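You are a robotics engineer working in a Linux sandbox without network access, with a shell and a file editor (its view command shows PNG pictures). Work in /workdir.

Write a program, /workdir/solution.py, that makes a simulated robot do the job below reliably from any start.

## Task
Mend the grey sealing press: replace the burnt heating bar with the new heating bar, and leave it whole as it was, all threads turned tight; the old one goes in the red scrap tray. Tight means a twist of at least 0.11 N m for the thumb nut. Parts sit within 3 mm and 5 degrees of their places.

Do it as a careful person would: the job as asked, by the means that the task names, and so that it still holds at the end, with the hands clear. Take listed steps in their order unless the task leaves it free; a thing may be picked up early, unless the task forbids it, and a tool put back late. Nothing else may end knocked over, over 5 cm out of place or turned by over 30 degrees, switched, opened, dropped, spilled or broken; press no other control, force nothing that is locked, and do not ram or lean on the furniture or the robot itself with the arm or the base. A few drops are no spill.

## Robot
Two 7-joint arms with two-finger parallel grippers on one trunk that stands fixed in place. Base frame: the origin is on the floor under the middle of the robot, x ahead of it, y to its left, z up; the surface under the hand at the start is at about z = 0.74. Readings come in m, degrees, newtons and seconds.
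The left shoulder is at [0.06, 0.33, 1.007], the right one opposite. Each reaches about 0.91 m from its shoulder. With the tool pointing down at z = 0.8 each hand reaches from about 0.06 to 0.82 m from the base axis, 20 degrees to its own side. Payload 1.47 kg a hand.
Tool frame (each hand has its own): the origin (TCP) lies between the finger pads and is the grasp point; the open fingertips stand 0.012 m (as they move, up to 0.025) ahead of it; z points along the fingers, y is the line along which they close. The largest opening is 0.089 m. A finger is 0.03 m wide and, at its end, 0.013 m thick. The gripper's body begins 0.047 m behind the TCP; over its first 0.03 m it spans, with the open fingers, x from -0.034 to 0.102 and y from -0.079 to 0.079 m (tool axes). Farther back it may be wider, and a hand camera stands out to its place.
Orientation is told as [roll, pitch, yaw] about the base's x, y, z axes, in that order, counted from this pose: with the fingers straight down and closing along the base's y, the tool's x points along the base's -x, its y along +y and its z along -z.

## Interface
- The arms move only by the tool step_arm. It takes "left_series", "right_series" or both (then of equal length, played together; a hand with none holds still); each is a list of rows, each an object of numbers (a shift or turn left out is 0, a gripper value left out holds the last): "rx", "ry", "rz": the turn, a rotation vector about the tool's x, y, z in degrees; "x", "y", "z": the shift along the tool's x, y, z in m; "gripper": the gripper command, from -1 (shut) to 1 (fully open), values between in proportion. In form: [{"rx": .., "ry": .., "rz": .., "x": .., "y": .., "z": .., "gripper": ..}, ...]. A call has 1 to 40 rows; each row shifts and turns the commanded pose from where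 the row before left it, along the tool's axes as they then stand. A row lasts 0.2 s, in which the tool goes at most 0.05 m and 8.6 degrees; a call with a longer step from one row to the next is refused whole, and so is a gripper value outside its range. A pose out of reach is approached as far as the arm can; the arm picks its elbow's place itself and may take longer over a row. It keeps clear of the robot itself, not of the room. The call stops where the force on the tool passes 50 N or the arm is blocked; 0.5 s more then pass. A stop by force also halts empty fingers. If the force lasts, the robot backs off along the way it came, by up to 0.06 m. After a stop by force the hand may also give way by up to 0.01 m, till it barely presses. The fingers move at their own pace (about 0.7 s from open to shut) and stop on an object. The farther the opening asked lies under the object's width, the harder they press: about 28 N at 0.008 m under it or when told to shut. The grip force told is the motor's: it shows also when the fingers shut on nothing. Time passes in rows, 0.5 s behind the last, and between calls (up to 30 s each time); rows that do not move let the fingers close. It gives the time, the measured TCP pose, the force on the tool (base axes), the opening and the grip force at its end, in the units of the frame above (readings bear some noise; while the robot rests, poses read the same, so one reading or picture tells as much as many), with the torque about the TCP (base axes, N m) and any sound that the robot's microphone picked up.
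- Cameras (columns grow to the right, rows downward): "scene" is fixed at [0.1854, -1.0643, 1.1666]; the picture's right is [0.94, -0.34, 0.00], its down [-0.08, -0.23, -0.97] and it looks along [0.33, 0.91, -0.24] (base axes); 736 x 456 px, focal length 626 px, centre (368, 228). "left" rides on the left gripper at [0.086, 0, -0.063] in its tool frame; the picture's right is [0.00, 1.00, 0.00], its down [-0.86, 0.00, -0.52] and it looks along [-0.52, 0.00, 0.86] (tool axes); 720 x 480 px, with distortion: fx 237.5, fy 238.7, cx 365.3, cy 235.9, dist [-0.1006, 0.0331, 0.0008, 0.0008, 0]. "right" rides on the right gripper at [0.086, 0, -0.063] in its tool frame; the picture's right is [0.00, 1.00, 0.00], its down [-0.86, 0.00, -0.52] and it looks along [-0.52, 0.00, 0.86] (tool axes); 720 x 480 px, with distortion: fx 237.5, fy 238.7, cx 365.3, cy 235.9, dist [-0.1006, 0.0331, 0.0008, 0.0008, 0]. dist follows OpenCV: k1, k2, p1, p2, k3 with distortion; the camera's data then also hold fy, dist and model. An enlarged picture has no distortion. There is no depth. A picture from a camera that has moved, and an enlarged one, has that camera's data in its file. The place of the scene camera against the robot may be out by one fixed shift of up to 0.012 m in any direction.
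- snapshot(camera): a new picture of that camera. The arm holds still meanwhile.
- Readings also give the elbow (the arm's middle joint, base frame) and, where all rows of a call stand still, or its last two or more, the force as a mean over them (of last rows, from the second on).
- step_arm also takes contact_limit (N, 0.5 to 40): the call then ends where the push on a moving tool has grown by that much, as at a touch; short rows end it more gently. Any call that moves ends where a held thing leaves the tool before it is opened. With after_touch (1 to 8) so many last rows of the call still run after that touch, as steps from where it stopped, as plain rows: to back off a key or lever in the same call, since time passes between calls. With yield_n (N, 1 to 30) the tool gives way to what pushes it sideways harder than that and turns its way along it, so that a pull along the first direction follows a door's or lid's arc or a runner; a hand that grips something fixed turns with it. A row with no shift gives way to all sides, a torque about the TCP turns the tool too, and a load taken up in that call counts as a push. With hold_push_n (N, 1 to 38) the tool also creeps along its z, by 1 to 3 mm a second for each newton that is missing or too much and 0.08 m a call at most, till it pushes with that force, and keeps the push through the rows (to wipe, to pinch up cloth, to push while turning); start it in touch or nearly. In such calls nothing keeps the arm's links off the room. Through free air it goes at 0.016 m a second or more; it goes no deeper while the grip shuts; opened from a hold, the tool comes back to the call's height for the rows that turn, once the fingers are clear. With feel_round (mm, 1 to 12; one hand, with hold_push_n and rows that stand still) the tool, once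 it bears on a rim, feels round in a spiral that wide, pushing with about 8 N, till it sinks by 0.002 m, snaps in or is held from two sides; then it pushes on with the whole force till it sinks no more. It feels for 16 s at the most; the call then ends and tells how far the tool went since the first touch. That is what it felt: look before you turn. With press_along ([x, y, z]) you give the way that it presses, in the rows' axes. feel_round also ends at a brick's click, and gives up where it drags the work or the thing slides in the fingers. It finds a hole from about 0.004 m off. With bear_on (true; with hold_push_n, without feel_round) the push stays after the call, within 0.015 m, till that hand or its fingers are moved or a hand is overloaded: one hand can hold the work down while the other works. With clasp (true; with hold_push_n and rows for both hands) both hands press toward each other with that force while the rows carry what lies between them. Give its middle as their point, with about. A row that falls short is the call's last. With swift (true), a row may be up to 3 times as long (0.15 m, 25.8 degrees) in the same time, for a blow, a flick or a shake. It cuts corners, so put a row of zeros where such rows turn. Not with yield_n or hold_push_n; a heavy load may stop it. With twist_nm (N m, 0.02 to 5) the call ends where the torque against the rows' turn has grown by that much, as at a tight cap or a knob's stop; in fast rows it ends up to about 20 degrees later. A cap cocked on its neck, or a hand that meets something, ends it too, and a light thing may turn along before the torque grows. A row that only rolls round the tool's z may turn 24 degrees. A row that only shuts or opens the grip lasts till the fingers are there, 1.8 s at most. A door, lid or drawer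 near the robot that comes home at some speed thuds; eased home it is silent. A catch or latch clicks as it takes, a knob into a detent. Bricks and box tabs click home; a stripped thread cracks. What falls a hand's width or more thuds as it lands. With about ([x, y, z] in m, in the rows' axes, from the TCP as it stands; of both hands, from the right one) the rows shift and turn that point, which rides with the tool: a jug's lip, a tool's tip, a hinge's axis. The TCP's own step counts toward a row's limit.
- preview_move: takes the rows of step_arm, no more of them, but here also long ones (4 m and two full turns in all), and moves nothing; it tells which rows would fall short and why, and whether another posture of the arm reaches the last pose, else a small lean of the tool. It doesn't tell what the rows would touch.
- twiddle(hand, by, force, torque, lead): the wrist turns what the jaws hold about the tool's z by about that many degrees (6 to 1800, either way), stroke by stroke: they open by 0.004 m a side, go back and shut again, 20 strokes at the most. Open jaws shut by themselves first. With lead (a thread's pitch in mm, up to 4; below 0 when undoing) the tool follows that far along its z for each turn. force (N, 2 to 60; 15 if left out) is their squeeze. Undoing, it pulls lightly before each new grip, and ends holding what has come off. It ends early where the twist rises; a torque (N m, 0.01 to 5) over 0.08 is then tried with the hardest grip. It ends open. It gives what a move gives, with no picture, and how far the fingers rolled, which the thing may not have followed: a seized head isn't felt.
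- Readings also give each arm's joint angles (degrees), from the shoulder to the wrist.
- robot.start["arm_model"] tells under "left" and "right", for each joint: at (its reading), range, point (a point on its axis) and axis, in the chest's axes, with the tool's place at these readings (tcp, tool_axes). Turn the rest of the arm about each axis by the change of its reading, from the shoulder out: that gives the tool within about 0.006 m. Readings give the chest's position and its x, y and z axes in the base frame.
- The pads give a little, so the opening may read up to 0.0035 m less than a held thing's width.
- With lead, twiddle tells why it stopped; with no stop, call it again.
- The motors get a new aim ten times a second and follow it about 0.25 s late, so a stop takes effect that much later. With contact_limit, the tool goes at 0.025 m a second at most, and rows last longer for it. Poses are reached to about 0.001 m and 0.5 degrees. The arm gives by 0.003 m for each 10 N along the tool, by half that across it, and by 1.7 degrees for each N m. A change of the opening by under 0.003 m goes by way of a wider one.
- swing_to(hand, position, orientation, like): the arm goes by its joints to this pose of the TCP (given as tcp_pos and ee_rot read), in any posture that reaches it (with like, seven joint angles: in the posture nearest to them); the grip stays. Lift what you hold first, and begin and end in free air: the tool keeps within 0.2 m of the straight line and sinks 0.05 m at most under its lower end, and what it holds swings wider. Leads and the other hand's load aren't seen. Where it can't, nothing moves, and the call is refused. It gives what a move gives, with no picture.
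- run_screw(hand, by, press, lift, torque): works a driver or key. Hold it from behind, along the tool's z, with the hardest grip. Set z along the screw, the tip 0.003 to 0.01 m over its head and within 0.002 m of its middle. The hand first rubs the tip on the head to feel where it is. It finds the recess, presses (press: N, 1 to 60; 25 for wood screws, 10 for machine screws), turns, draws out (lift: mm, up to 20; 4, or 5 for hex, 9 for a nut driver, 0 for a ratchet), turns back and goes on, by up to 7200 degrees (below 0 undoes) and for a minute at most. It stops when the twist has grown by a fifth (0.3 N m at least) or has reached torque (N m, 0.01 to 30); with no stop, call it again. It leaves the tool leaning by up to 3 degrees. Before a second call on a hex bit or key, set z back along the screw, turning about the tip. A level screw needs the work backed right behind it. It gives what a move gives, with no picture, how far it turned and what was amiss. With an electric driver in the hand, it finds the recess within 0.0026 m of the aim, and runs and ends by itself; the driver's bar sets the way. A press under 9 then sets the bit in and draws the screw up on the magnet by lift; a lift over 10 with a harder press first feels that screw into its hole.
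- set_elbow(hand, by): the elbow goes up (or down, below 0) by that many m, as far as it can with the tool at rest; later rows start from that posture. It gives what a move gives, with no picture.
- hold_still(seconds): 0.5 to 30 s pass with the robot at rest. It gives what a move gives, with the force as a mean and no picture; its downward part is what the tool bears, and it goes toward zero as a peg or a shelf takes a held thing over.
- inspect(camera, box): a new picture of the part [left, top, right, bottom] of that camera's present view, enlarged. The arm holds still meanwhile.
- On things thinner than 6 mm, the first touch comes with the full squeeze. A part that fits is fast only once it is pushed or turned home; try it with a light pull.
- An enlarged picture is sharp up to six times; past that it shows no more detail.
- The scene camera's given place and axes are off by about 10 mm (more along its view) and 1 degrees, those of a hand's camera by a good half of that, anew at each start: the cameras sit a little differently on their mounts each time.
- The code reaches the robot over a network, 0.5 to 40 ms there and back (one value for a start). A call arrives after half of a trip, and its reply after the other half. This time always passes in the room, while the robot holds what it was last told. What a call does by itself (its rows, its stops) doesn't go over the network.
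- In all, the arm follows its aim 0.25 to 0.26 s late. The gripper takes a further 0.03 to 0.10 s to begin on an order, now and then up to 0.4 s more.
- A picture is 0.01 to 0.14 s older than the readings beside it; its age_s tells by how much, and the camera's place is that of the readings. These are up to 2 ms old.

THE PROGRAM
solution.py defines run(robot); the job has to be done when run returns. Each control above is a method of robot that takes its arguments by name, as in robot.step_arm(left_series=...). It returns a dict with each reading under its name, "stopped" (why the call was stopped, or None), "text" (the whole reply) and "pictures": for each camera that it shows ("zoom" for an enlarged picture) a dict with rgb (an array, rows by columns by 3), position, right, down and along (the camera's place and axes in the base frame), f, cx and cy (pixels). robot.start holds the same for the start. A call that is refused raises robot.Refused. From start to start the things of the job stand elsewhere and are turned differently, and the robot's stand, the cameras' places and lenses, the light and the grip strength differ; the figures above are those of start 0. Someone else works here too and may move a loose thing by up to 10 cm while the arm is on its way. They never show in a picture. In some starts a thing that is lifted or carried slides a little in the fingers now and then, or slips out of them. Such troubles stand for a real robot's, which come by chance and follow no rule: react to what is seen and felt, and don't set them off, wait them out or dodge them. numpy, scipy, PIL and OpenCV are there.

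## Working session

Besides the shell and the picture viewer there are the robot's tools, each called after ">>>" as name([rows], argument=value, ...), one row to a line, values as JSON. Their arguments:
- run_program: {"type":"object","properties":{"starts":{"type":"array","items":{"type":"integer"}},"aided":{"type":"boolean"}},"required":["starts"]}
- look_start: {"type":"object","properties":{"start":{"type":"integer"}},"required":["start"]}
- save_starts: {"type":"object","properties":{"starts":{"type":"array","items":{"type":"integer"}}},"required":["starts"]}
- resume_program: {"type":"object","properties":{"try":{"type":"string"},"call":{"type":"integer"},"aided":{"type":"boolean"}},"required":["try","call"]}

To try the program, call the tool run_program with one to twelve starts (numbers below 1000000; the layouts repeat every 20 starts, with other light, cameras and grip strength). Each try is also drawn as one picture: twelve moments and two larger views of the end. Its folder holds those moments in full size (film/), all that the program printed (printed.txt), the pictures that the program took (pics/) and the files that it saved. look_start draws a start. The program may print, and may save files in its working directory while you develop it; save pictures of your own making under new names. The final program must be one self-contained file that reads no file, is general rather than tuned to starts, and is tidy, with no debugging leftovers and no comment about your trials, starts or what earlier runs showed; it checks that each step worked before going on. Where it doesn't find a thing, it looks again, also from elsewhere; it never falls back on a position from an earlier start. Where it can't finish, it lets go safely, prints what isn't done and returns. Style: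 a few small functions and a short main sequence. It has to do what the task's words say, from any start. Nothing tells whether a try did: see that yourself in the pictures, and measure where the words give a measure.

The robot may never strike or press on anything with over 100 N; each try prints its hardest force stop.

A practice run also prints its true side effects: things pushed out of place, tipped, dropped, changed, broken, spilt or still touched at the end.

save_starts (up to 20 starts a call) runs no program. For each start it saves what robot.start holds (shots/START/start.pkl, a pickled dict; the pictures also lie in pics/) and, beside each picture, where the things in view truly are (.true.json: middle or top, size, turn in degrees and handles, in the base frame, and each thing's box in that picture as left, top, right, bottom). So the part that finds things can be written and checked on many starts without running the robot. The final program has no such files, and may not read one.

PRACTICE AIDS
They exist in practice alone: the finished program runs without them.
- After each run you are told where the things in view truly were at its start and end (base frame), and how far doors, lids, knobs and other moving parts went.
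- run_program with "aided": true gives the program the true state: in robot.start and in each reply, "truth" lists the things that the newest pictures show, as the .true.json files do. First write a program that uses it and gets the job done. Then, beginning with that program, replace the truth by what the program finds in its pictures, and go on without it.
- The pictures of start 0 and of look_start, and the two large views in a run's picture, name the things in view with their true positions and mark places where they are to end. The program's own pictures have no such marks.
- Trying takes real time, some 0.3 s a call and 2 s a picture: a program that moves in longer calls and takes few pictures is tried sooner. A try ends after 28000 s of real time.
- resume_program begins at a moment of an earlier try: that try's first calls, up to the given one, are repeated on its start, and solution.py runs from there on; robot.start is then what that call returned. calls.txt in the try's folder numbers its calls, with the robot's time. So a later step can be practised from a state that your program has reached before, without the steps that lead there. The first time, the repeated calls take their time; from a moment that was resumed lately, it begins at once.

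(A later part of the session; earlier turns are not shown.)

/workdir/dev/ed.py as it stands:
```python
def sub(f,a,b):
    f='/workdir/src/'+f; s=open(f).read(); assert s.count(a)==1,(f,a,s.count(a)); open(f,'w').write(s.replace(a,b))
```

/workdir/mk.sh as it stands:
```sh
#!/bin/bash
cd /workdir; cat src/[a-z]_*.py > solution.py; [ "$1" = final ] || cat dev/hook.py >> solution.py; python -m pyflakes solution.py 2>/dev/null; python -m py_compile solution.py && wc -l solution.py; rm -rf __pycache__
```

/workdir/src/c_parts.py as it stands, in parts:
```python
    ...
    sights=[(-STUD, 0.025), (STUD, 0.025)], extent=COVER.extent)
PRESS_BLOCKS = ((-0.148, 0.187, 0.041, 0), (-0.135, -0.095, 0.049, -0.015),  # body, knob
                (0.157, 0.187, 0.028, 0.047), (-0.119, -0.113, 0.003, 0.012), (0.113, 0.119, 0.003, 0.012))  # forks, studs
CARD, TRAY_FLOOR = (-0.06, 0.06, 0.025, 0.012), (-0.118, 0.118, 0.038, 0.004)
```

```bash
cd /workdir; cat src/e_job.py
```

```text
# ---------------------------------------------------------------- the bench, and the room on it

TALL = TABLE + 0.1  # the height to allow for things that are not known
STATIONS = ((0.52, 0.2, 1.08, 0), (0.62, 0.17, 1.08, -90),  # where the left hand takes wide views; the right mirrors it
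            (0.47, 0.12, 1.02, 0), (0.58, 0.26, 1.04, 0))


class Bench:
    """The two hands, and what is known of the things before them."""

    def __init__(self, robot):
        self.robot = robot
        self.hands = [Hand(robot, side) for side in ("left", "right")]
        self.press, self.tray = Part("press", NUTS, (BODY,)), Part("scrap tray", TRAY, (TABLE,))
        self.arm = Part("press arm", ARM, (BODY + ARM_SEAT, TABLE), self.press, pose(z=ARM_SEAT))
        self.nuts = [Part("thumb nut", NUT, (TABLE, BODY + NUT_LOOSE, BODY + NUT_TIGHT), self.press,
                          pose(x, 0, NUT_LOOSE)) for x in (-STUD, STUD)]
        self.cover = Part("cloth cover", COVER, (TABLE, BODY), self.press, pose())
        self.new_bar = Part("new heating bar", NEW_BAR, (TABLE + CARD[3], TABLE, BODY), self.press, pose())
        self.old_bar = Part("burnt heating bar", OLD_BAR, (TABLE + TRAY_FLOOR[3], TABLE, BODY), self.tray,
                            pose(z=TRAY_FLOOR[3]))
        self.parts = [self.arm, *self.nuts, self.cover, self.new_bar, self.old_bar]
        self.views = {}
        self.grey = self.wood = self.bay = self.ground = None  # charts of the table

    def station(self, hand, number):
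        x, y, z, yaw = STATIONS[number]
        return pose(x, y * hand.sign, z, yaw * hand.sign)

    def survey(self, number):
        """Wide views from both hands, kept until they are found to be out of date."""
        if number not in self.views:
            for hand in sorted(self.hands, key=lambda hand: hand.pose[2, 3]):
                hand.travel(self.station(hand, number))
                hand.rest()
            self.views[number] = [hand.view(WIDE_BOX) for hand in self.hands]
        return self.views[number]

    def make_way(self, hand):
        for other in self.hands:
            if other is not hand or abs(hand.joints[2]) > 45:
                other.withdraw()

    def chart_table(self):
        """Chart the bare table and the press's own bay, which ends at a yellow line; anything else may be tall."""
        views, x, y = self.survey(0), GRID[..., 0], GRID[..., 1]
        self.grey, self.wood = bare_table(views)
        if self.grey.mean() < 0.05:
            raise Trouble("the cameras do not make out the bench")
        yellow = np.median(mean_shade("brass", views, GRID + UP * TABLE), axis=0) * (y[0] > 0)
        self.bay = y < y[0, yellow.argmax()]
        front, right = GRID[self.grey].min(axis=0)[:2]
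        self.grey |= self.bay & (y > right) & (x > front + 0.015) & (x < self.press.frame[0, 3])
        flat = self.grey | self.wood | (x < front)
        for part, margin in ((self.press, 0.07), (self.tray, 0)):
            flat |= widened(covered(corners(part.frame, part.shape.extent)), margin) > 0
        self.ground = np.where(widened(flat, 0.02), TABLE, TALL)
        self.ground[covered(corners(self.new_bar.frame, CARD))] = TABLE + CARD[3]

    def lookalikes(self, part):
        """The frames of the other parts that might be taken for a part."""
        strips = (self.cover, self.new_bar, self.old_bar)
        if part in strips:
            return [other.frame for other in strips if other is not part and not other.aloft()]
        return [other.frame for other in self.nuts if other is not part and part in self.nuts]

    def relief(self, without):
        """A chart of how high everything but one part stands."""
        chart = self.ground.copy()
        for extent in (TRAY.extent, TRAY_FLOOR):
            chart[covered(corners(self.tray.frame, extent))] = TABLE + extent[3]
        blocks = [(self.press.frame, extent) for extent in PRESS_BLOCKS]
        blocks += [(part.frame, part.shape.extent) for part in self.parts if part is not without]
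        for frame, extent in blocks:
            chart = np.maximum(chart, covered(corners(frame, extent)) * (frame[2, 3] + extent[3]))
        return chart


def crowding(relief, frame, points):
    """How many of a frame's points lie inside something."""
    points = carried(frame, points)
    return np.sum(read_off(relief, points) > points[:, 2] + 0.004)


def choose_parking(bench, part, start, hands):
    """A frame near a start where one of some hands can lay a part down, and it is easy to take up again."""
    shape, relief = part.shape, bench.relief(part)
    free = (relief == TABLE) & ((bench.grey | bench.wood) if part is bench.arm else widened(bench.grey, 0.006) > 0)
    for other in bench.parts:
        if other is not part and other.parking is not None:
            free &= ~covered(corners(other.parking, other.shape.extent))
    room, underside = clearance(free), gripper_underside(shape.width + 0.02)
    needs = ((room - 0.004, np.vstack([shape.flanks(), underside[underside[:, 2] == -0.017]])),
             (clearance(relief < TABLE + 0.035) - 0.006, underside[np.abs(underside[:, 1]) == KNUCKLE]))
    at_hand, handy = (np.any([hand.span(GRID) < REACH - 0.02 for hand in group], axis=0)
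                      for group in (hands, in_reach(bench.hands, part.seat())))
    allowed = at_hand & (widened(~bench.bay, 0.09) == 0) & (distances(carried(bench.press.frame, [FORK, 0, 0])) > 0.13)
    cost = distances(start[:, 3]) + 8 * np.maximum(GRID[..., 0] - 0.62, 0) + 2 * ~handy

    def score(yaw):
        turn = pose(yaw=yaw)
        spares = np.array([spare for chart, points in needs for spare in shifted(chart, carried(turn, points))])
        twist = max(abs(hand.wind(turn) - hand.wind(start)) for hand in hands)
        merit = 15 * np.minimum(spares.min(axis=0), 0.025) - np.sum(spares < 0, axis=0) - cost - (twist / 400) ** 2
        return np.where(allowed & free, merit, -np.inf)

    merit, frame = best_frame(score, range(0, 360, 5), TABLE)
    if merit == -np.inf:
        raise Trouble(f"there is no room to lay the {part.name} down")
    return frame


def in_reach(hands, frame):
    """The hands that reach a frame with ease, or else the nearest."""
    return [hand for hand in hands if hand.reach(frame) < REACH] or [min(hands, key=lambda hand: hand.reach(frame))]


# ---------------------------------------------------------------- finding things

LOOSE = (0.01, 0.01, 0.003, 1, 1, 5)  # by how much a part may be off from a guess, in m and degrees
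FLAT = (0.01, 0.01, 0, 0, 0, 5)
IN_FINGERS = (0.001, 0.0005, 0.006, 0.3, 0.3, 0.5)
FALLEN_LEVELS = (TABLE, TABLE + 0.012, TABLE + 0.03, BODY, BODY + 0.012)


def odds(bench, part, z, barred):
    """A chart that favours places near a part's last one, and rules out those where it can't be."""
    chart = -sum(distances(frame[:, 3]) < 0.02 for frame in barred if abs(frame[2, 3] - z) < 0.02)
    if part.frame is None:
        return chart
    if part.support:
        relief = bench.relief(part)
        buried = -widened(-relief, CELL) > z + 0.008
        afloat = widened(np.where(bench.ground == TALL, TABLE, relief), part.shape.extent[1] / 2) < z - 0.02
        taken = sum(distances(frame[:, 3]) < 0.016 + part.shape.extent[1] / 4 for frame in bench.lookalikes(part))
        chart = chart - (buried | afloat) - taken
    return chart - np.interp(distances(part.frame[:, 3]), (0, 0.11, 0.22, 1), (0, 0.04, 0.28, 0.5))


def candidates(bench, part, views, fallen, barred):
    """For each way in which a part may stand or lie, its best score and place in wide views."""
    for lie in part.shape.lies if fallen else [None]:
        for z in FALLEN_LEVELS if fallen else part.levels[:1] if part.frame is None else part.levels:
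            marks, contrast = (lie.marks, lie.contrast) if lie else (part.shape.marks, 1)
            yield *search(marks, part.shape.period, views, z, odds(bench, part, z, barred), contrast), lie


def likeliest(bench, part, views, fallen):
    """The two frames at which wide views show a part best, upright or fallen, each with its lie."""
    barred = []
    for _ in range(2):
        score, frame, lie = max(candidates(bench, part, views, fallen, barred), key=lambda candidate: candidate[0])
        if score < 0.15:
            break
        if part.frame is not None:
            frame = min((frame @ turn for turn in part.shape.turns()), key=lambda f: abs(between(part.frame, f)[5]))
        yield frame, lie
        barred.append(frame)


def sightings(bench, part):
    """Where something like a part stands, lies or leans, as seen from one station after another."""
    for number in range(len(STATIONS)):
        views = bench.survey(number)
        yield from likeliest(bench, part, views, False)
        if part.support and part.frame is not None:
            yield from likeliest(bench, part, views, True)
            yield from ((frame, part.shape.lies[0]) for frame, _ in likeliest(bench, part, views, False))
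    raise Trouble(f"the {part.name} is not to be found")


def grasp_for(hands, shape, *frames):
    """The hand that gets at a part most easily at all of these frames, and its upright pose for the first of them."""
    def grasps(hand, frame):
        return sorted((levelled(frame) @ turn @ pose(z=shape.grip) for turn in shape.turns()), key=hand.strain)

    hand = min(hands, key=lambda hand: max(hand.strain(grasps(hand, frame)[0]) for frame in frames))
    return hand, grasps(hand, frames[0])[0]


def viewpoints(hand, shape, frame, height):
    """Poses for looking along a part: from the nearer side, from above and from the farther side."""
    grasp = grasp_for([hand], shape, frame)[1]
    above = hand.nearest(pose(*grasp[:2, 3], height, yaw_of(grasp)) @ pose(shape.sights[0][0] + 0.056))
    near, far = sorted((above @ pose(y=side * 0.06) for side in (-1, 1)), key=hand.reach)
    return hand.nearest(near), above, hand.nearest(far)


def look(bench, hand, shape, frame, sights, places):
    bench.make_way(hand)
    views = []
    for viewpoint in places:
        hand.travel(viewpoint)
        views += hand.close_views(shape, frame, sights)
    return views


def inspect(bench, hand, part, guess):
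    """The exact frame of a part that stands upright near a guess, or None."""
    shape = part.shape
    views = look(bench, hand, shape, guess, shape.sights, viewpoints(hand, shape, guess, TRAVEL)[:2])
    frame = best_fit(shape.outlines, views, guess, FLAT if part is bench.press else LOOSE)
    level = pose(*frame[:2, 3], min(part.levels, key=lambda z: abs(z - frame[2, 3])), yaw_of(frame))
    if shape.misfit(frame, level) < 0.002:
        frame = fit(shape.outlines, views, level, FLAT, 0.002)
    if shape is NUT and roughness(views, frame @ pose(z=shape.extent[3]), 0.007) > 0.05:  # only its top is plain
        return None
    return frame if frame[2, 3] > TABLE - 0.004 and agreement(shape.outlines, frame, views) > shape.trust else None


def peer(bench, hand, part, guess):
    """The frame and the lie of a part that lies anyhow near a guess; the lie is None where it isn't there."""
    shape, spine, relief = part.shape, part.shape.spine(), -widened(-bench.relief(part), CELL)
    places = viewpoints(hand, shape, guess, TRAVEL + 0.03)
    views = look(bench, hand, shape, guess, [(0, shape.extent[1] + 0.03)], places)
    best = 0.75, guess, None
    for lie, yaw in itertools.product(shape.lies, (0, 180)):
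        score, frame = home_in(lie.marks, views, guess @ pose(yaw=yaw), -spine[0, 0])
        if score / lie.contrast > best[0] and crowding(relief, frame, spine + 0.004 * UP) < 0.6 * len(spine):
            best = score / lie.contrast, frame if shape is not NUT else levelled(frame), lie
    return best[1:]


def locate(bench, part, hands, *goals):
    """Find a part where it was last seen, or else anywhere; returns the hand that found it."""
    bench.views.clear()
    for guess, lie in itertools.chain([(part.frame, part.lie)], sightings(bench, part)):
        hand = grasp_for(hands, part.shape, guess, *goals)[0]
        if lie or hand.reach(guess) > REACH:
            hand = grasp_for(bench.hands, part.shape, guess)[0]
        if lie:
            guess, lie = peer(bench, hand, part, guess)
            if not lie:
                continue
        frame = inspect(bench, hand, part, guess)
        if any(part.shape.misfit(guess if frame is None else frame, other) < 0.009 + part.shape.extent[1] / 4
               for other in bench.lookalikes(part)):
            continue
        if frame is not None:
            if part is not bench.press or part.shape.misfit(frame, part.frame) > part.shape.play:
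                part.frame, part.lie = frame, None
            return hand
        if lie:
            part.frame, part.lie = guess, lie
            return hand


# ---------------------------------------------------------------- picking up and putting down

def reach_down(hand, grasp, opening):
    hand.travel(grasp)
    hand.grip(opening)
    hand.go(pose(z=0.025) @ grasp, pace=0.01, contact_limit=10)
    hand.settle(pose(z=0.025) @ grasp, 0.001)
    if hand.slide(grasp, pace=0.004, contact_limit=6):
        if hand.pose[2, 3] > grasp[2, 3] + 0.005:
            raise Trouble("the fingers met something on their way down")
        hand.go(pose(z=0.002) @ hand.aim)


def lift(hand):
    hand.go(pose(z=0.02) @ hand.aim, pace=0.003, contact_limit=14)


def let_go(hand):
    hand.part = None
    if hand.width < OPEN - 0.005:
        hand.grip(min(OPEN, max(hand.width + 0.012, 0.025)))
    hand.rise()
    hand.grip(OPEN)


def pick(bench, hand, part, grasp):
    """Take a part from where it was just seen, and lift it off its seat."""
    bench.make_way(hand)
    if part in bench.nuts and not part.lie and any(apart(part.frame, nut.seat()) < 0.005 for nut in bench.nuts):
        unscrew(hand, part)
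        hand.take(part, hand.aim @ pose(z=BODY + NUT_LOOSE - NUT_GRIP))
    else:
        part.tried += (grasp,)
        reach_down(hand, grasp, part.opening())
        hand.take(part, part.frame)
    lift(hand)
    part.tried = ()


def carry(bench, hand, target):
    """Take the held part to above a pose of the hand, no higher than it needs to clear what lies on the way."""
    path = [hand.aim]
    for station in hand.route(target):
        path += stages(path[-1], station, 0.02, 7)
    shape, relief = hand.part.shape, widened(bench.relief(hand.part), 0.026)
    lowest = np.vstack([carried(hand.held, shape.spine() - 0.12 * shape.extent[1] * UP), gripper_underside(0)])
    rises = [np.max(read_off(relief, points) - points[:, 2]) + 0.014 for points in (carried(at, lowest) for at in path)]
    heights = np.pad([at[2, 3] + rise for at, rise in zip(path, rises)], 1, "edge")
    heights = np.max([heights[:-2], heights[1:-1], heights[2:]], axis=0)
    hand.go(*(pose(z=z - at[2, 3]) @ at for at, z in zip(path, heights)), pace=0.025)


def put(bench, hand, goal, seated=False):
    """Lower the held part to a frame, by sight and then by touch, and let go of it there."""
    part, shape, relief = hand.part, hand.part.shape, widened(bench.relief(hand.part), 0.01)

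    def trouble(frame):
        at = frame @ np.linalg.inv(hand.held)
        return (hand.strain(at) + abs(hand.wind(at) - hand.wind(hand.aim)) / 3000
                + 0.02 * crowding(relief, at, gripper_underside(hand.width)))

    goal = min((goal @ turn for turn in shape.turns()), key=trouble)
    clear = pose(z=0.035 if shape is ARM else 0.02)
    carry(bench, hand, goal @ np.linalg.inv(hand.held))
    hand.go(clear @ goal @ np.linalg.inv(hand.held), pace=0.01, contact_limit=6)
    if seated:
        views = hand.close_views(shape, hand.pose @ hand.held, shape.sights)
        frame = best_fit(shape.outlines, views, hand.pose @ hand.held, IN_FINGERS)
        if agreement(shape.outlines, frame, views) > 0.6:
            hand.held = np.linalg.inv(hand.pose) @ frame
        hand.settle(clear @ goal @ np.linalg.inv(hand.held))
    target = goal @ np.linalg.inv(hand.held)
    touched = hand.slide(pose(z=-0.012) @ target, pace=0.002, contact_limit=4)
    if seated and shape is not ARM and hand.pose[2, 3] > target[2, 3] + 0.002:
        hand.play([np.zeros(6)] * 3, hold_push_n=4, feel_round=4)
    if seated and (not touched or hand.pose[2, 3] > target[2, 3] + (0.008 if shape is ARM else 0.003)):
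        raise Trouble(f"the {part.name} does not go down into its place")
    part.frame = goal
    let_go(hand)


def lay_down(bench, hand):
    """Lay the held part on free table nearby; a part that is only to wait may wait there."""
    place = choose_parking(bench, hand.part, levelled(hand.aim @ hand.held), [hand])
    if hand.part.parking is not None:
        hand.part.parking = place
    put(bench, hand, place)


# ---------------------------------------------------------------- the thumb nuts

STROKE, STROKE_RISE = 130, 0.00029  # degrees, and what the thread gives for them
NUT_GRIP = BODY + 0.0395  # the TCP's height at a nut on its stud: the fingertips just clear the cover


def stroke_ends(hand, nut):
    """The hand's poses at a nut on its stud, turned fully clockwise and fully anticlockwise."""
    return [pose(*nut.frame[:2, 3], NUT_GRIP, 75 * hand.sign + way * STROKE / 2) for way in (-1, 1)]


def grip_nut(hand, nut, at):
    if hand.width < 0.028:
        hand.grip(0.031)
    hand.go(at, roll=19)
    hand.grip(0)
    if not hand.grips(nut):
        raise Trouble("the fingers missed the thumb nut")


def comes_free(hand):
    """Pull lightly on what is gripped."""
    here = hand.aim
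    hand.play([np.r_[0.002 * UP, 0, 0, 0]] * 2 + [np.zeros(6)] * 3)
    if hand.force[2] > -2.5 and hand.pose[2, 3] > here[2, 3] + 0.002:
        return True
    hand.go(here)
    return False


def unscrew(hand, nut):
    """Turn a nut till it is off its thread, and keep hold of it."""
    start, end = stroke_ends(hand, nut)
    reach_down(hand, start, 0.035)
    hand.settle(start)
    for count in range(30):
        grip_nut(hand, nut, start)
        hand.go(end, roll=15)
        if nut.frame[2, 3] + (count + 3) * STROKE_RISE > BODY + NUT_LOOSE and comes_free(hand):
            return
    raise Trouble("the thumb nut does not come off")


def screw_down(bench, hand, nut):
    """Run a nut down its stud, tighten it, and check that it bears the twist and sits low."""
    end, start = stroke_ends(hand, nut)
    reach_down(hand, pose(z=0.003) @ start, 0.035)
    hand.settle(pose(z=0.003) @ start)
    for count in range(30):
        rise, push = (0.003, 0.0015) if count < 3 else (0, 0)  # a push starts the thread
        grip_nut(hand, nut, pose(z=rise) @ start)
        if push:
            hand.go(pose(z=rise - push) @ start)
        if hand.slide(pose(z=rise - push) @ end, roll=12, twist_nm=0.12):
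            break
    for _ in range(4):
        grip_nut(hand, nut, start)
        stopped = hand.slide(start @ pose(yaw=-60), roll=2, twist_nm=0.19)
        if tight := stopped and abs(between(start, hand.pose)[5]) < np.radians(20):
            break
    let_go(hand)
    locate(bench, nut, [hand])
    if not tight or nut.frame[2, 3] > BODY + NUT_TIGHT + 0.002:
        raise Trouble("the thumb nut is not tight")


# ---------------------------------------------------------------- parts that have fallen

MEETING = pose(0.42, 0, 0.94)  # where the hands pass a part to each other


def tipped(yaw, lean):
    """A hand's pose at a nut, leaning about the nut's middle."""
    return pose(z=0.008, yaw=yaw) @ leaning(pitch=lean) @ pose(z=NUT.grip - 0.008)


def holds(part):
    """The poses of a hand that takes a part, in the part's frame, each with its drawback."""
    if part.shape is not NUT:
        rises = (0, 0.006, 0.012) if part.shape is ARM else (0,)
        yaws = range(0, 360, 180 if part.lie else part.shape.period)
        return [(pose(along, 0, part.shape.grip + rise, yaw), 3 * abs(along) + 4 * rise)
                for along, rise, yaw in itertools.product((0, -0.02, 0.02, -0.04, 0.04), rises, yaws)]
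    on_side = part.lie is not None and part.lie.roll == 90
    return [(tipped(yaw, lean), on_side * abs(yaw) / 60 + lean / 100)
            for yaw in range(-180, 180, 15) for lean in ((-20, -10, 0) if part.lie else (0,))]


def best_hold(hands, part, frame, relief):
    """The best way to take a part at a frame: how cramped it is, its drawback, the hand and its pose."""
    underside = gripper_underside(part.opening())
    ways = []
    for hold, drawback in holds(part):
        at = frame @ hold
        cramped = crowding(relief, at, underside) + 4 * part.repeats(at)
        ways += [(cramped + 100 * (not hand.reaches(at)), drawback + hand.strain(at), hand, at) for hand in hands]
    return min(ways, key=lambda way: way[:2])


def strokes(part):
    """Starts and shifts for the shut fingertips, which push the arm from an end and draw other parts by their top."""
    back, front, _, height = part.shape.extent
    if part.shape is ARM:
        return [(pose(end, 0, TIP + 0.016), pose(-np.sign(end) * length))
                for end in (back - 0.025, front + 0.025) for length in (0.06, 0.1, 0.14, 0.18, 0.22)]
    return [(pose(z=TIP + height - 0.005), pose(*pull))
            for length in (0.015, 0.03, 0.05, 0.08, 0.12) for pull in ring(0, length, 0, 16)]


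def plan_stroke(bench, part, relief):
    """The stroke that is likeliest to bring a part into the open: the hand, and its poses at the start and the end."""
    frame, tips, wider = levelled(part.frame), gripper_underside(0), widened(relief, part.shape.extent[2] - 0.004)
    off_table = clearance(bench.grey | bench.wood) < 0.02
    plans = []
    for start, pull in strokes(part):
        path = [frame @ nudge(share * between(pose(), pull)) for share in np.linspace(0, 1, 5)]
        trouble = (np.mean([crowding(wider, at, part.shape.spine()) for at in path])
                   + sum(min(best_hold(bench.hands, part, path[-1], chart)[0], 8) for chart in (relief, wider))
                   + 20 * apart(pose(), pull) + 100 * read_off(off_table, path[-1][None, :3, 3])[0])
        for yaw in range(0, 360, 30) if part.shape is NUT else (-90, 90):
            way = [at @ start @ pose(yaw=yaw) @ pose(-0.006) for at in path]
            blocked = np.mean([crowding(relief, at, tips) for at in way])
            for hand in bench.hands:
                plans.append((trouble + blocked + 10 * max(map(hand.strain, way)), hand, way[0], way[-1]))
    return min(plans, key=lambda plan: plan[0])[1:]


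def rake(bench, part, relief):
    """Shift a part out of a tight corner."""
    hand, start, end = plan_stroke(bench, part, relief)
    part.tried += (pose(*part.frame[:3, 3]),)
    bench.make_way(hand)
    hand.travel(start)
    hand.grip(0)
    hand.go(pose(z=0.035) @ start, pace=0.01, contact_limit=6)
    if hand.slide(start, pace=0.002, contact_limit=3):
        hand.go(pose(z=-0.002) @ hand.aim)
    hand.slide(pose(*end[:2, 3], hand.aim[2, 3], yaw_of(end)), pace=0.004, contact_limit=10)
    part.frame = pose(*(hand.pose - start)[:2, 3]) @ part.frame
    hand.aim = hand.pose
    hand.rise()
    hand.grip(OPEN)


def hand_over(bench, giver):
    """Pass a long part, held on its side or back, to the other hand, which takes it from its top; returns that hand."""
    part, shape, taker = giver.part, giver.part.shape, next(hand for hand in bench.hands if hand is not giver)
    if abs(giver.width - shape.width) < 0.0025:
        roll, upright = 180, pose(z=shape.extent[3]) @ leaning(roll=180)
    else:
        roll = -90 if part.lie.roll < 0 else 90
        upright = pose(z=shape.width / 2) @ leaning(roll=roll) @ pose(z=-giver.width / 2)
    giver.held = giver.held @ upright
    facing = pose(yaw=180 * (giver.held[1, 2] * giver.sign > -0.5))
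    giver.travel(MEETING @ facing)
    giver.go(MEETING @ leaning(roll=-giver.sign * abs(roll) / 2) @ facing)
    frame, along = giver.aim @ giver.held, np.linalg.inv(giver.held)[0, 3]
    grasp = frame @ pose(along + (0.05 if along < 0.01 else -0.05), 0, shape.grip, 180 * (frame[0, 0] > 0))
    back = pose(z=0.18)
    taker.travel(levelled(grasp @ back))
    taker.grip(shape.width + 0.03)
    taker.go(grasp @ back, grasp @ pose(z=0.05))
    taker.go(grasp, pace=0.005, contact_limit=8)
    taker.take(part, frame)
    giver.part = part.lie = None
    giver.grip(giver.width + 0.02)
    giver.go(giver.aim @ back, levelled(giver.aim @ back))
    giver.grip(OPEN)
    giver.withdraw()
    taker.go(levelled(grasp))
    return taker


def lay_aside(bench, hand, part):
    """Lay the held part on free table; one that has fallen is turned toward upright on the way."""
    if part.lie and part.shape is NUT:
        lean = -np.degrees(np.arcsin(hand.aim[2, 0]))
        hand.held = np.linalg.inv(tipped(0, min(lean + 70, 60)))
    elif part.lie and part is not bench.old_bar and part.frame[2, 2] > 0.997 and part.frame[2, 3] < TABLE + 0.015:
        hand = hand_over(bench, hand)
    lay_down(bench, hand)


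# ---------------------------------------------------------------- the job

ATTEMPTS, SHIFTS = 8, 8


def move(bench, part):
    """Bring a part to its goal, from wherever and however it lies; returns the hand that saw it there."""
    support = part.support if part.parking is None else None
    seated = support is bench.press
    within = 0.028 if not seated else 0.003 if part is bench.arm else 0.007
    for _ in range(SHIFTS):
        hand = locate(bench, part, bench.hands, part.goal())
        upright = not part.lie or support is bench.tray
        down = not support or carried(part.frame, part.shape.spine())[:, 2].max() < part.seat()[2, 3] + within / 3
        if upright and down and part.shape.misfit(part.frame, part.goal()) < within:
            return hand
        if upright and support and not (seated and part.aloft()):
            locate(bench, support, [hand])
            hand = locate(bench, part, bench.hands, part.goal())
        shift(bench, hand, part, seated)
    raise Trouble(f"the {part.name} is not in its place")


def shift(bench, hand, part, seated):
    """Take a part to its goal where that can be done in one go, or else to where it is easier to take."""
    relief = widened(bench.relief(part), CELL)
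    cramped, _, _, grasp = best_hold([hand], part, part.frame, relief)
    direct = (not part.lie or part is bench.old_bar) and not (seated and part.aloft())
    if direct and (part.aloft() or not cramped) and hand.reaches(part.frame) and hand.reaches(part.goal()):
        pick(bench, hand, part, grasp)
        put(bench, hand, part.goal(), seated)
        return
    cramped, _, hand, grasp = best_hold(bench.hands, part, part.frame, relief)
    if cramped and not part.aloft() and not part.repeats(pose(*part.frame[:3, 3])):
        rake(bench, part, relief)
    else:
        pick(bench, hand, part, grasp)
        lay_aside(bench, hand, part)


def empty_hands(bench):
    """Take the fingers off the work, and lay aside what a hand still holds."""
    for hand in sorted(bench.hands, key=lambda hand: hand.part is not None):
        if hand.part:
            bench.make_way(hand)
            lift(hand)
            lay_down(bench, hand)
        let_go(hand)


def persist(step, bench, *arguments):
    """Do a step, starting it afresh where it goes wrong."""
    for attempt in range(ATTEMPTS):
        try:
            if attempt:
                empty_hands(bench)
            return step(bench, *arguments)
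        except (Trouble, bench.robot.Refused) as trouble:
            if attempt == ATTEMPTS - 1:
                raise
            print(f"{trouble}; trying again")


def note_press(bench):
    """Note where the parts are that are still on the press."""
    for nut in bench.nuts:
        nut.frame = nut.seat() @ pose(z=NUT_TIGHT - NUT_LOOSE)
    bench.cover.frame = bench.old_bar.frame = bench.press.frame


def plan_parking(bench, parts):
    for part in parts:
        part.parking = choose_parking(bench, part, part.frame, in_reach(bench.hands, part.frame))


def look_round(bench):
    """Calibrate the cameras, find the press, the new bar and the tray, and plan where to lay parts down."""
    for hand in bench.hands:
        hand.calibrate(bench.station(hand, 0))
    bench.views.clear()
    for part in (bench.arm, bench.new_bar, bench.tray):
        part.frame = None
        part.frame = next(sightings(bench, part))[0]
    bench.press.frame = bench.arm.frame @ pose(z=-ARM_SEAT)
    note_press(bench)
    bench.chart_table()
    plan_parking(bench, [bench.cover, bench.arm])


def look_again(bench):
    """With the arm off, measure where the press stands, and plan where to lay the other parts."""
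    for part in (bench.tray, bench.press):
        locate(bench, part, bench.hands)
    note_press(bench)
    plan_parking(bench, [bench.cover, *bench.nuts])


def refit(bench, part, landmarks):
    """Put a part on the press, whose place is told by what is uppermost on it by then."""
    part.parking, bench.press.shape = None, landmarks
    hand = move(bench, part)
    if part.shape is NUT:
        screw_down(bench, hand, part)


def mend(bench):
    persist(look_round, bench)
    persist(move, bench, bench.arm)
    persist(look_again, bench)
    for part in (*bench.nuts, bench.cover, bench.old_bar):
        persist(move, bench, part)
    persist(refit, bench, bench.new_bar, PINS)
    persist(refit, bench, bench.cover, NEW_BAR)
    for nut in bench.nuts:
        persist(refit, bench, nut, COVER)
    persist(refit, bench, bench.arm, NUTS)


def clear_hands(bench):
    empty_hands(bench)
    for hand in bench.hands:
        hand.withdraw()


def run(robot):
    bench = Bench(robot)
    try:
        mend(bench)
        print("The press is mended, and the burnt bar is in the scrap tray.")
    except (Trouble, robot.Refused) as trouble:
        print(f"The press is not mended: {trouble}.")
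    try:
        persist(clear_hands, bench)
    except (Trouble, robot.Refused) as trouble:
        print(f"The hands are not clear: {trouble}.")
```

```bash
cd /workdir/dev && python - <<'E'
from ed import sub
sub('c_parts.py','''PRESS_BLOCKS = ((-0.148, 0.187, 0.041, 0), (-0.135, -0.095, 0.049, -0.015),  # body, knob
                (0.157, 0.187, 0.028, 0.047), (-0.119, -0.113, 0.003, 0.012), (0.113, 0.119, 0.003, 0.012))  # forks, studs''',
'''PRESS_BLOCKS = ((-0.148, 0.187, 0.041, 0), (-0.135, -0.095, 0.049, -0.015),  # body, knob
                (0.157, 0.187, 0.028, 0.047),  # forks
                (-0.119, -0.113, 0.003, 0.012), (0.113, 0.119, 0.003, 0.012))  # studs''')
E
cd /workdir; ./mk.sh; awk 'length>120{print FILENAME": "FNR}' src/*.py; ls runs | tail -20; df -h /workdir | tail -1
```

```text
1450 solution.py
028_start217
028_start218
028_start219
029_start220
029_start221
029_start222
029_start223
029_start224
029_start226
029_start227
029_start228
029_start229
029_start232
030_start220
030_start221
030_start223
030_start226
030_start227
030_start228
030_start229
/dev/vda        252G  3.6G   78G   5% /
```

>>> run_program(starts=[226,228,229,240,241,247], aided=true)

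```text
start 226: the program ran to its end; ended at 1701 s after 1146 calls; force stops 0; side effects: none; picture: runs/031_start226/film.png
truly, at the start (base frame, m): grey press body middle [0.608, 0.064, 0.789], turned -93.0 degrees; new heating bar middle [0.493, 0.186, 0.756], turned -89.0 degrees; cloth cover middle [0.611, 0.044, 0.798], turned -93.0 degrees; press arm middle [0.612, 0.059, 0.827], turned -93.0 degrees; thumb nut middle [0.616, 0.16, 0.803], turned -93.0 degrees; thumb nut middle [0.606, -0.072, 0.803], turned -93.0 degrees; scrap tray top [0.486, -0.091, 0.744], turned -88.0 degrees; red scrap tray middle [0.486, -0.091, 0.751], turned -88.0 degrees; yellow sample cone middle [0.487, 0.415, 0.806], turned -90.0 degrees; card rest middle [0.493, 0.186, 0.746], turned -89.0 degrees; blue sample cone middle [0.563, 0.415, 0.806], turned -90.0 degrees; red sample cone middle [0.639, 0.415, 0.806], turned -90.0 degrees; cone carrier middle [0.601, 0.415, 0.782], turned -90.0 degrees; green sample cone middle [0.715, 0.415, 0.806], turned -90.0 degrees; green t-shirt middle [0.456, -0.485, 0.762]; toothpick pot middle [0.476, 0.57, 0.769], turned -90.0 degrees
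truly, at the end (base frame, m): grey press body middle [0.608, 0.064, 0.789], turned -93.0 degrees; new heating bar middle [0.611, 0.044, 0.796], turned -93.0 degrees; cloth cover middle [0.61, 0.044, 0.798], turned -93.0 degrees; press arm middle [0.61, 0.06, 0.827], turned -93.0 degrees; thumb nut middle [0.616, 0.16, 0.803], turned -113.0 degrees; thumb nut middle [0.605, -0.072, 0.803], turned -60.0 degrees; burnt heating bar middle [0.483, -0.09, 0.748], turned -88.0 degrees; scrap tray top [0.483, -0.091, 0.744], turned -87.0 degrees; yellow sample cone middle [0.487, 0.415, 0.806], turned -90.0 degrees; blue sample cone middle [0.563, 0.415, 0.806], turned -90.0 degrees; green t-shirt middle [0.456, -0.485, 0.762]; toothpick pot middle [0.476, 0.57, 0.769], turned -90.0 degrees; red sample cone middle [0.639, 0.415, 0.806], turned -90.0 degrees; cone carrier middle [0.601, 0.415, 0.782], turned -90.0 degrees; green sample cone middle [0.715, 0.415, 0.806], turned -90.0 degrees; card rest middle [0.493, 0.186, 0.746], turned -89.0 degrees
[#39] INJECTED DROP after row 13
[#40] the press arm slipped out of the right hand; trying again
[#391] INJECTED DROP after row 11
[#392] the cloth cover slipped out of the right hand; trying again
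[#913] the fingers met something on their way down; trying again
[#951] the left hand fell short: out of reach; trying again
[#974] the left hand fell short: out of reach; trying again
[#997] the left hand fell short: out of reach; trying again
[#1027] INJECTED DROP after row 11
[#1028] the press arm slipped out of the left hand; trying again
[#1143] The press is mended, and the burnt bar is in the scrap tray.

start 228: the program ran to its end; ended at 2099 s after 1353 calls; force stops 0; side effects: none; picture: runs/031_start228/film.png
truly, at the start (base frame, m): grey press body middle [0.594, 0.074, 0.789], turned -75.0 degrees; new heating bar middle [0.433, 0.285, 0.756], turned -112.0 degrees; cloth cover middle [0.603, 0.056, 0.798], turned -75.0 degrees; press arm middle [0.599, 0.07, 0.827], turned -75.0 degrees; thumb nut middle [0.573, 0.168, 0.803], turned -75.0 degrees; thumb nut middle [0.633, -0.056, 0.803], turned -75.0 degrees; scrap tray top [0.432, 0.001, 0.744], turned -98.0 degrees; red scrap tray middle [0.432, 0.001, 0.751], turned -98.0 degrees; card rest middle [0.433, 0.285, 0.746], turned -112.0 degrees; yellow sample cone middle [0.437, 0.465, 0.806], turned -90.0 degrees; blue sample cone middle [0.513, 0.465, 0.806], turned -90.0 degrees
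truly, at the end (base frame, m): grey press body middle [0.594, 0.074, 0.789], turned -75.0 degrees; new heating bar middle [0.604, 0.056, 0.796], turned -75.0 degrees; cloth cover middle [0.603, 0.055, 0.798], turned 106.0 degrees; press arm middle [0.543, 0.006, 0.77], turned -80.0 degrees; thumb nut middle [0.572, 0.168, 0.803], turned -55.0 degrees; thumb nut middle [0.634, -0.056, 0.803], turned -70.0 degrees; burnt heating bar middle [0.449, -0.009, 0.748], turned -107.0 degrees; scrap tray top [0.446, -0.009, 0.744], turned -106.0 degrees; yellow sample cone middle [0.437, 0.465, 0.806], turned -90.0 degrees; blue sample cone middle [0.513, 0.465, 0.806], turned -90.0 degrees; green t-shirt middle [0.406, -0.435, 0.762]; red sample cone middle [0.589, 0.465, 0.806], turned -90.0 degrees; cone carrier middle [0.551, 0.465, 0.782], turned -90.0 degrees; toothpick pot middle [0.426, 0.62, 0.769], turned -90.0 degrees; card rest middle [0.434, 0.285, 0.746], turned -112.0 degrees; green sample cone middle [0.665, 0.465, 0.806], turned -90.0 degrees
[#34] INJECTED DROP after row 21
[#35] the press arm slipped out of the right hand; trying again
[#439] INJECTED DROP after row 13
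[#440] the cloth cover slipped out of the left hand; trying again
[#658] INJECTED DROP after row 6
[#659] the new heating bar slipped out of the left hand; trying again
[#1082] INJECTED DROP after row 10
[#1083] the press arm slipped out of the left hand; trying again
[#1135] the press arm slipped out of the right hand; trying again
[#1213] the fingers met something on their way down; trying again
[#1240] the fingers met something on their way down; trying again
[#1268] the fingers met something on their way down; trying again
[#1294] the fingers met something on their way down; trying again
[#1322] the fingers met something on their way down; trying again
[#1348] The press is not mended: the fingers met something on their way down.

start 229: the program ran to its end; ended at 1361 s after 923 calls; force stops 0; side effects: none; picture: runs/031_start229/film.png
truly, at the start (base frame, m): grey press body middle [0.625, 0.0, 0.789], turned -72.0 degrees; new heating bar middle [0.46, 0.223, 0.756], turned -79.0 degrees; cloth cover middle [0.635, -0.018, 0.798], turned -72.0 degrees; press arm middle [0.631, -0.004, 0.827], turned -72.0 degrees; thumb nut middle [0.599, 0.092, 0.803], turned -72.0 degrees; thumb nut middle [0.672, -0.128, 0.803], turned -72.0 degrees; scrap tray top [0.464, -0.042, 0.744], turned -91.0 degrees; yellow sample cone middle [0.437, 0.415, 0.806], turned -90.0 degrees; blue sample cone middle [0.513, 0.415, 0.806], turned -90.0 degrees; red sample cone middle [0.589, 0.415, 0.806], turned -90.0 degrees; card rest middle [0.46, 0.223, 0.746], turned -79.0 degrees; cone carrier middle [0.551, 0.415, 0.782], turned -90.0 degrees; green sample cone middle [0.665, 0.415, 0.806], turned -90.0 degrees; red scrap tray middle [0.464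, -0.042, 0.751], turned -91.0 degrees; green t-shirt middle [0.406, -0.485, 0.762]; toothpick pot middle [0.426, 0.57, 0.769], turned -90.0 degrees
truly, at the end (base frame, m): grey press body middle [0.625, 0.0, 0.789], turned -72.0 degrees; new heating bar middle [0.636, -0.018, 0.796], turned -72.0 degrees; cloth cover middle [0.636, -0.018, 0.798], turned -72.0 degrees; press arm middle [0.63, -0.003, 0.827], turned -72.0 degrees; thumb nut middle [0.599, 0.092, 0.803], turned -42.0 degrees; thumb nut middle [0.671, -0.128, 0.803], turned -130.0 degrees; burnt heating bar middle [0.465, -0.042, 0.748], turned -91.0 degrees; scrap tray top [0.464, -0.042, 0.744], turned -91.0 degrees; yellow sample cone middle [0.437, 0.415, 0.806], turned -90.0 degrees; blue sample cone middle [0.513, 0.415, 0.806], turned -90.0 degrees; green t-shirt middle [0.406, -0.485, 0.762]; toothpick pot middle [0.426, 0.57, 0.769], turned -90.0 degrees; red sample cone middle [0.589, 0.415, 0.806], turned -90.0 degrees; cone carrier middle [0.551, 0.415, 0.782], turned -90.0 degrees; green sample cone middle [0.665, 0.415, 0.806], turned -90.0 degrees; card rest middle [0.46, 0.223, 0.746], turned -79.0 degrees
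[#37] INJECTED DROP after row 13
[#38] the press arm slipped out of the right hand; trying again
[#290] the thumb nut slipped out of the left hand; trying again
[#343] INJECTED DROP after row 1
[#344] the cloth cover slipped out of the right hand; trying again
[#470] INJECTED DROP after row 4
[#471] the new heating bar slipped out of the left hand; trying again
[#920] The press is mended, and the burnt bar is in the scrap tray.

start 240: the program ran to its end; ended at 1523 s after 1011 calls; force stops 0; side effects: none; picture: runs/031_start240/film.png
truly, at the start (base frame, m): grey press body middle [0.619, 0.068, 0.789], turned -82.0 degrees; new heating bar middle [0.484, 0.02, 0.756], turned -79.0 degrees; cloth cover middle [0.626, 0.049, 0.798], turned -82.0 degrees; press arm middle [0.624, 0.064, 0.827], turned -82.0 degrees; thumb nut middle [0.609, 0.164, 0.803], turned -82.0 degrees; thumb nut middle [0.643, -0.066, 0.803], turned -82.0 degrees; scrap tray top [0.567, -0.23, 0.744], turned 178.0 degrees; yellow sample cone middle [0.437, 0.315, 0.806], turned -90.0 degrees; blue sample cone middle [0.513, 0.315, 0.806], turned -90.0 degrees; red sample cone middle [0.589, 0.315, 0.806], turned -90.0 degrees; cone carrier middle [0.551, 0.315, 0.782], turned -90.0 degrees; green sample cone middle [0.665, 0.315, 0.806], turned -90.0 degrees; card rest middle [0.484, 0.02, 0.746], turned -79.0 degrees; toothpick pot middle [0.426, 0.47, 0.769], turned -90.0 degrees; red scrap tray middle [0.567, -0.23, 0.751], turned 178.0 degrees; stand plinth middle [0.587, 0.53, 0.752], turned -90.0 degrees
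truly, at the end (base frame, m): grey press body middle [0.619, 0.068, 0.789], turned -82.0 degrees; new heating bar middle [0.626, 0.048, 0.796], turned -82.0 degrees; cloth cover middle [0.626, 0.048, 0.798], turned -82.0 degrees; press arm middle [0.623, 0.063, 0.827], turned -82.0 degrees; thumb nut middle [0.609, 0.163, 0.803], turned -58.0 degrees; thumb nut middle [0.643, -0.066, 0.803], turned -48.0 degrees; burnt heating bar middle [0.568, -0.23, 0.748], turned -2.0 degrees; scrap tray top [0.567, -0.23, 0.744], turned 178.0 degrees; yellow sample cone middle [0.437, 0.315, 0.806], turned -90.0 degrees; toothpick pot middle [0.426, 0.47, 0.769], turned -90.0 degrees; blue sample cone middle [0.513, 0.315, 0.806], turned -90.0 degrees; green t-shirt middle [0.406, -0.585, 0.762]; red sample cone middle [0.589, 0.315, 0.806], turned -90.0 degrees; cone carrier middle [0.551, 0.315, 0.782], turned -90.0 degrees; stand plinth middle [0.587, 0.53, 0.752], turned -90.0 degrees; green sample cone middle [0.665, 0.315, 0.806], turned -90.0 degrees
[#279] INJECTED DROP after row 14
[#280] the cloth cover slipped out of the left hand; trying again
[#421] INJECTED DROP after row 10
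[#422] the new heating bar slipped out of the left hand; trying again
[#879] INJECTED DROP after row 6
[#880] the press arm slipped out of the right hand; trying again
[#1008] The press is mended, and the burnt bar is in the scrap tray.

start 241: the program ran to its end; ended at 1627 s after 1119 calls; force stops 0; side effects: none; picture: runs/031_start241/film.png
truly, at the start (base frame, m): grey press body middle [0.537, 0.101, 0.789], turned -77.0 degrees; new heating bar middle [0.385, 0.078, 0.756], turned -96.0 degrees; cloth cover middle [0.546, 0.083, 0.798], turned -77.0 degrees; press arm middle [0.542, 0.097, 0.827], turned -77.0 degrees; thumb nut middle [0.52, 0.196, 0.803], turned -77.0 degrees; thumb nut middle [0.572, -0.03, 0.803], turned -77.0 degrees; scrap tray top [0.496, -0.171, 0.744], turned 162.0 degrees; red scrap tray middle [0.496, -0.171, 0.751], turned 162.0 degrees; yellow sample cone middle [0.387, 0.365, 0.806], turned -90.0 degrees; blue sample cone middle [0.463, 0.365, 0.806], turned -90.0 degrees; red sample cone middle [0.539, 0.365, 0.806], turned -90.0 degrees; card rest middle [0.385, 0.078, 0.746], turned -96.0 degrees; cone carrier middle [0.501, 0.365, 0.782], turned -90.0 degrees; green sample cone middle [0.615, 0.365, 0.806], turned -90.0 degrees; leaflet middle [0.789, -0.05, 0.873], turned -93.0 degrees; toothpick pot middle [0.376, 0.52, 0.769], turned -90.0 degrees
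truly, at the end (base frame, m): grey press body middle [0.536, 0.101, 0.789], turned -77.0 degrees; new heating bar middle [0.545, 0.083, 0.796], turned -77.0 degrees; cloth cover middle [0.545, 0.082, 0.798], turned -77.0 degrees; press arm middle [0.541, 0.097, 0.827], turned -77.0 degrees; thumb nut middle [0.519, 0.196, 0.803], turned -47.0 degrees; thumb nut middle [0.57, -0.03, 0.803], turned -46.0 degrees; burnt heating bar middle [0.498, -0.167, 0.748], turned -13.0 degrees; scrap tray top [0.499, -0.162, 0.744], turned 169.0 degrees; yellow sample cone middle [0.387, 0.365, 0.806], turned -90.0 degrees; blue sample cone middle [0.463, 0.365, 0.806], turned -90.0 degrees; toothpick pot middle [0.376, 0.52, 0.769], turned -90.0 degrees; red sample cone middle [0.539, 0.365, 0.806], turned -90.0 degrees; green t-shirt middle [0.356, -0.535, 0.762]; cone carrier middle [0.501, 0.365, 0.782], turned -90.0 degrees; green sample cone middle [0.615, 0.365, 0.806], turned -90.0 degrees; stand plinth middle [0.537, 0.58, 0.752], turned -90.0 degrees
[#372] INJECTED DROP after row 1
[#373] the new heating bar slipped out of the left hand; trying again
[#459] INJECTED DROP after row 5
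[#460] the cloth cover slipped out of the left hand; trying again
[#913] INJECTED DROP after row 10
[#914] the press arm slipped out of the right hand; trying again
[#964] the fingers missed the press arm; trying again
[#989] the fingers met something on their way down; trying again
[#1116] The press is mended, and the burnt bar is in the scrap tray.

start 247: the program ran to its end; ended at 1441 s after 956 calls; force stops 0; side effects: none; picture: runs/031_start247/film.png
truly, at the start (base frame, m): grey press body middle [0.557, 0.016, 0.789], turned -91.0 degrees; new heating bar middle [0.408, 0.205, 0.756], turned -121.0 degrees; cloth cover middle [0.56, -0.004, 0.798], turned -91.0 degrees; press arm middle [0.561, 0.011, 0.827], turned -91.0 degrees; thumb nut middle [0.563, 0.112, 0.803], turned -91.0 degrees; thumb nut middle [0.557, -0.12, 0.803], turned -91.0 degrees; scrap tray top [0.416, -0.105, 0.744], turned -102.0 degrees; blue sample cone middle [0.463, 0.365, 0.806], turned -90.0 degrees; yellow sample cone middle [0.387, 0.365, 0.806], turned -90.0 degrees; card rest middle [0.408, 0.205, 0.746], turned -121.0 degrees; red sample cone middle [0.539, 0.365, 0.806], turned -90.0 degrees; red scrap tray middle [0.416, -0.105, 0.751], turned -102.0 degrees; cone carrier middle [0.501, 0.365, 0.782], turned -90.0 degrees; green sample cone middle [0.615, 0.365, 0.806], turned -90.0 degrees; red checked tea towel middle [0.593, -0.517, 0.759]; green t-shirt middle [0.356, -0.535, 0.762]
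truly, at the end (base frame, m): grey press body middle [0.556, 0.016, 0.789], turned -92.0 degrees; new heating bar middle [0.559, -0.004, 0.796], turned -92.0 degrees; cloth cover middle [0.559, -0.004, 0.798], turned -92.0 degrees; press arm middle [0.561, 0.011, 0.827], turned -92.0 degrees; thumb nut middle [0.563, 0.112, 0.803], turned -39.0 degrees; thumb nut middle [0.556, -0.12, 0.803], turned -159.0 degrees; burnt heating bar middle [0.415, -0.106, 0.748], turned -103.0 degrees; scrap tray top [0.414, -0.106, 0.744], turned -103.0 degrees; yellow sample cone middle [0.387, 0.365, 0.806], turned -90.0 degrees; blue sample cone middle [0.463, 0.365, 0.806], turned -90.0 degrees; toothpick pot middle [0.376, 0.52, 0.769], turned -90.0 degrees; red sample cone middle [0.539, 0.365, 0.806], turned -90.0 degrees; green t-shirt middle [0.356, -0.535, 0.762]; cone carrier middle [0.501, 0.365, 0.782], turned -90.0 degrees; green sample cone middle [0.615, 0.365, 0.806], turned -90.0 degrees; stand plinth middle [0.537, 0.58, 0.752], turned -90.0 degrees
[#38] INJECTED DROP after row 16
[#39] the press arm slipped out of the right hand; trying again
[#388] INJECTED DROP after row 15
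[#389] the cloth cover slipped out of the right hand; trying again
[#953] The press is mended, and the burnt bar is in the scrap tray.
```

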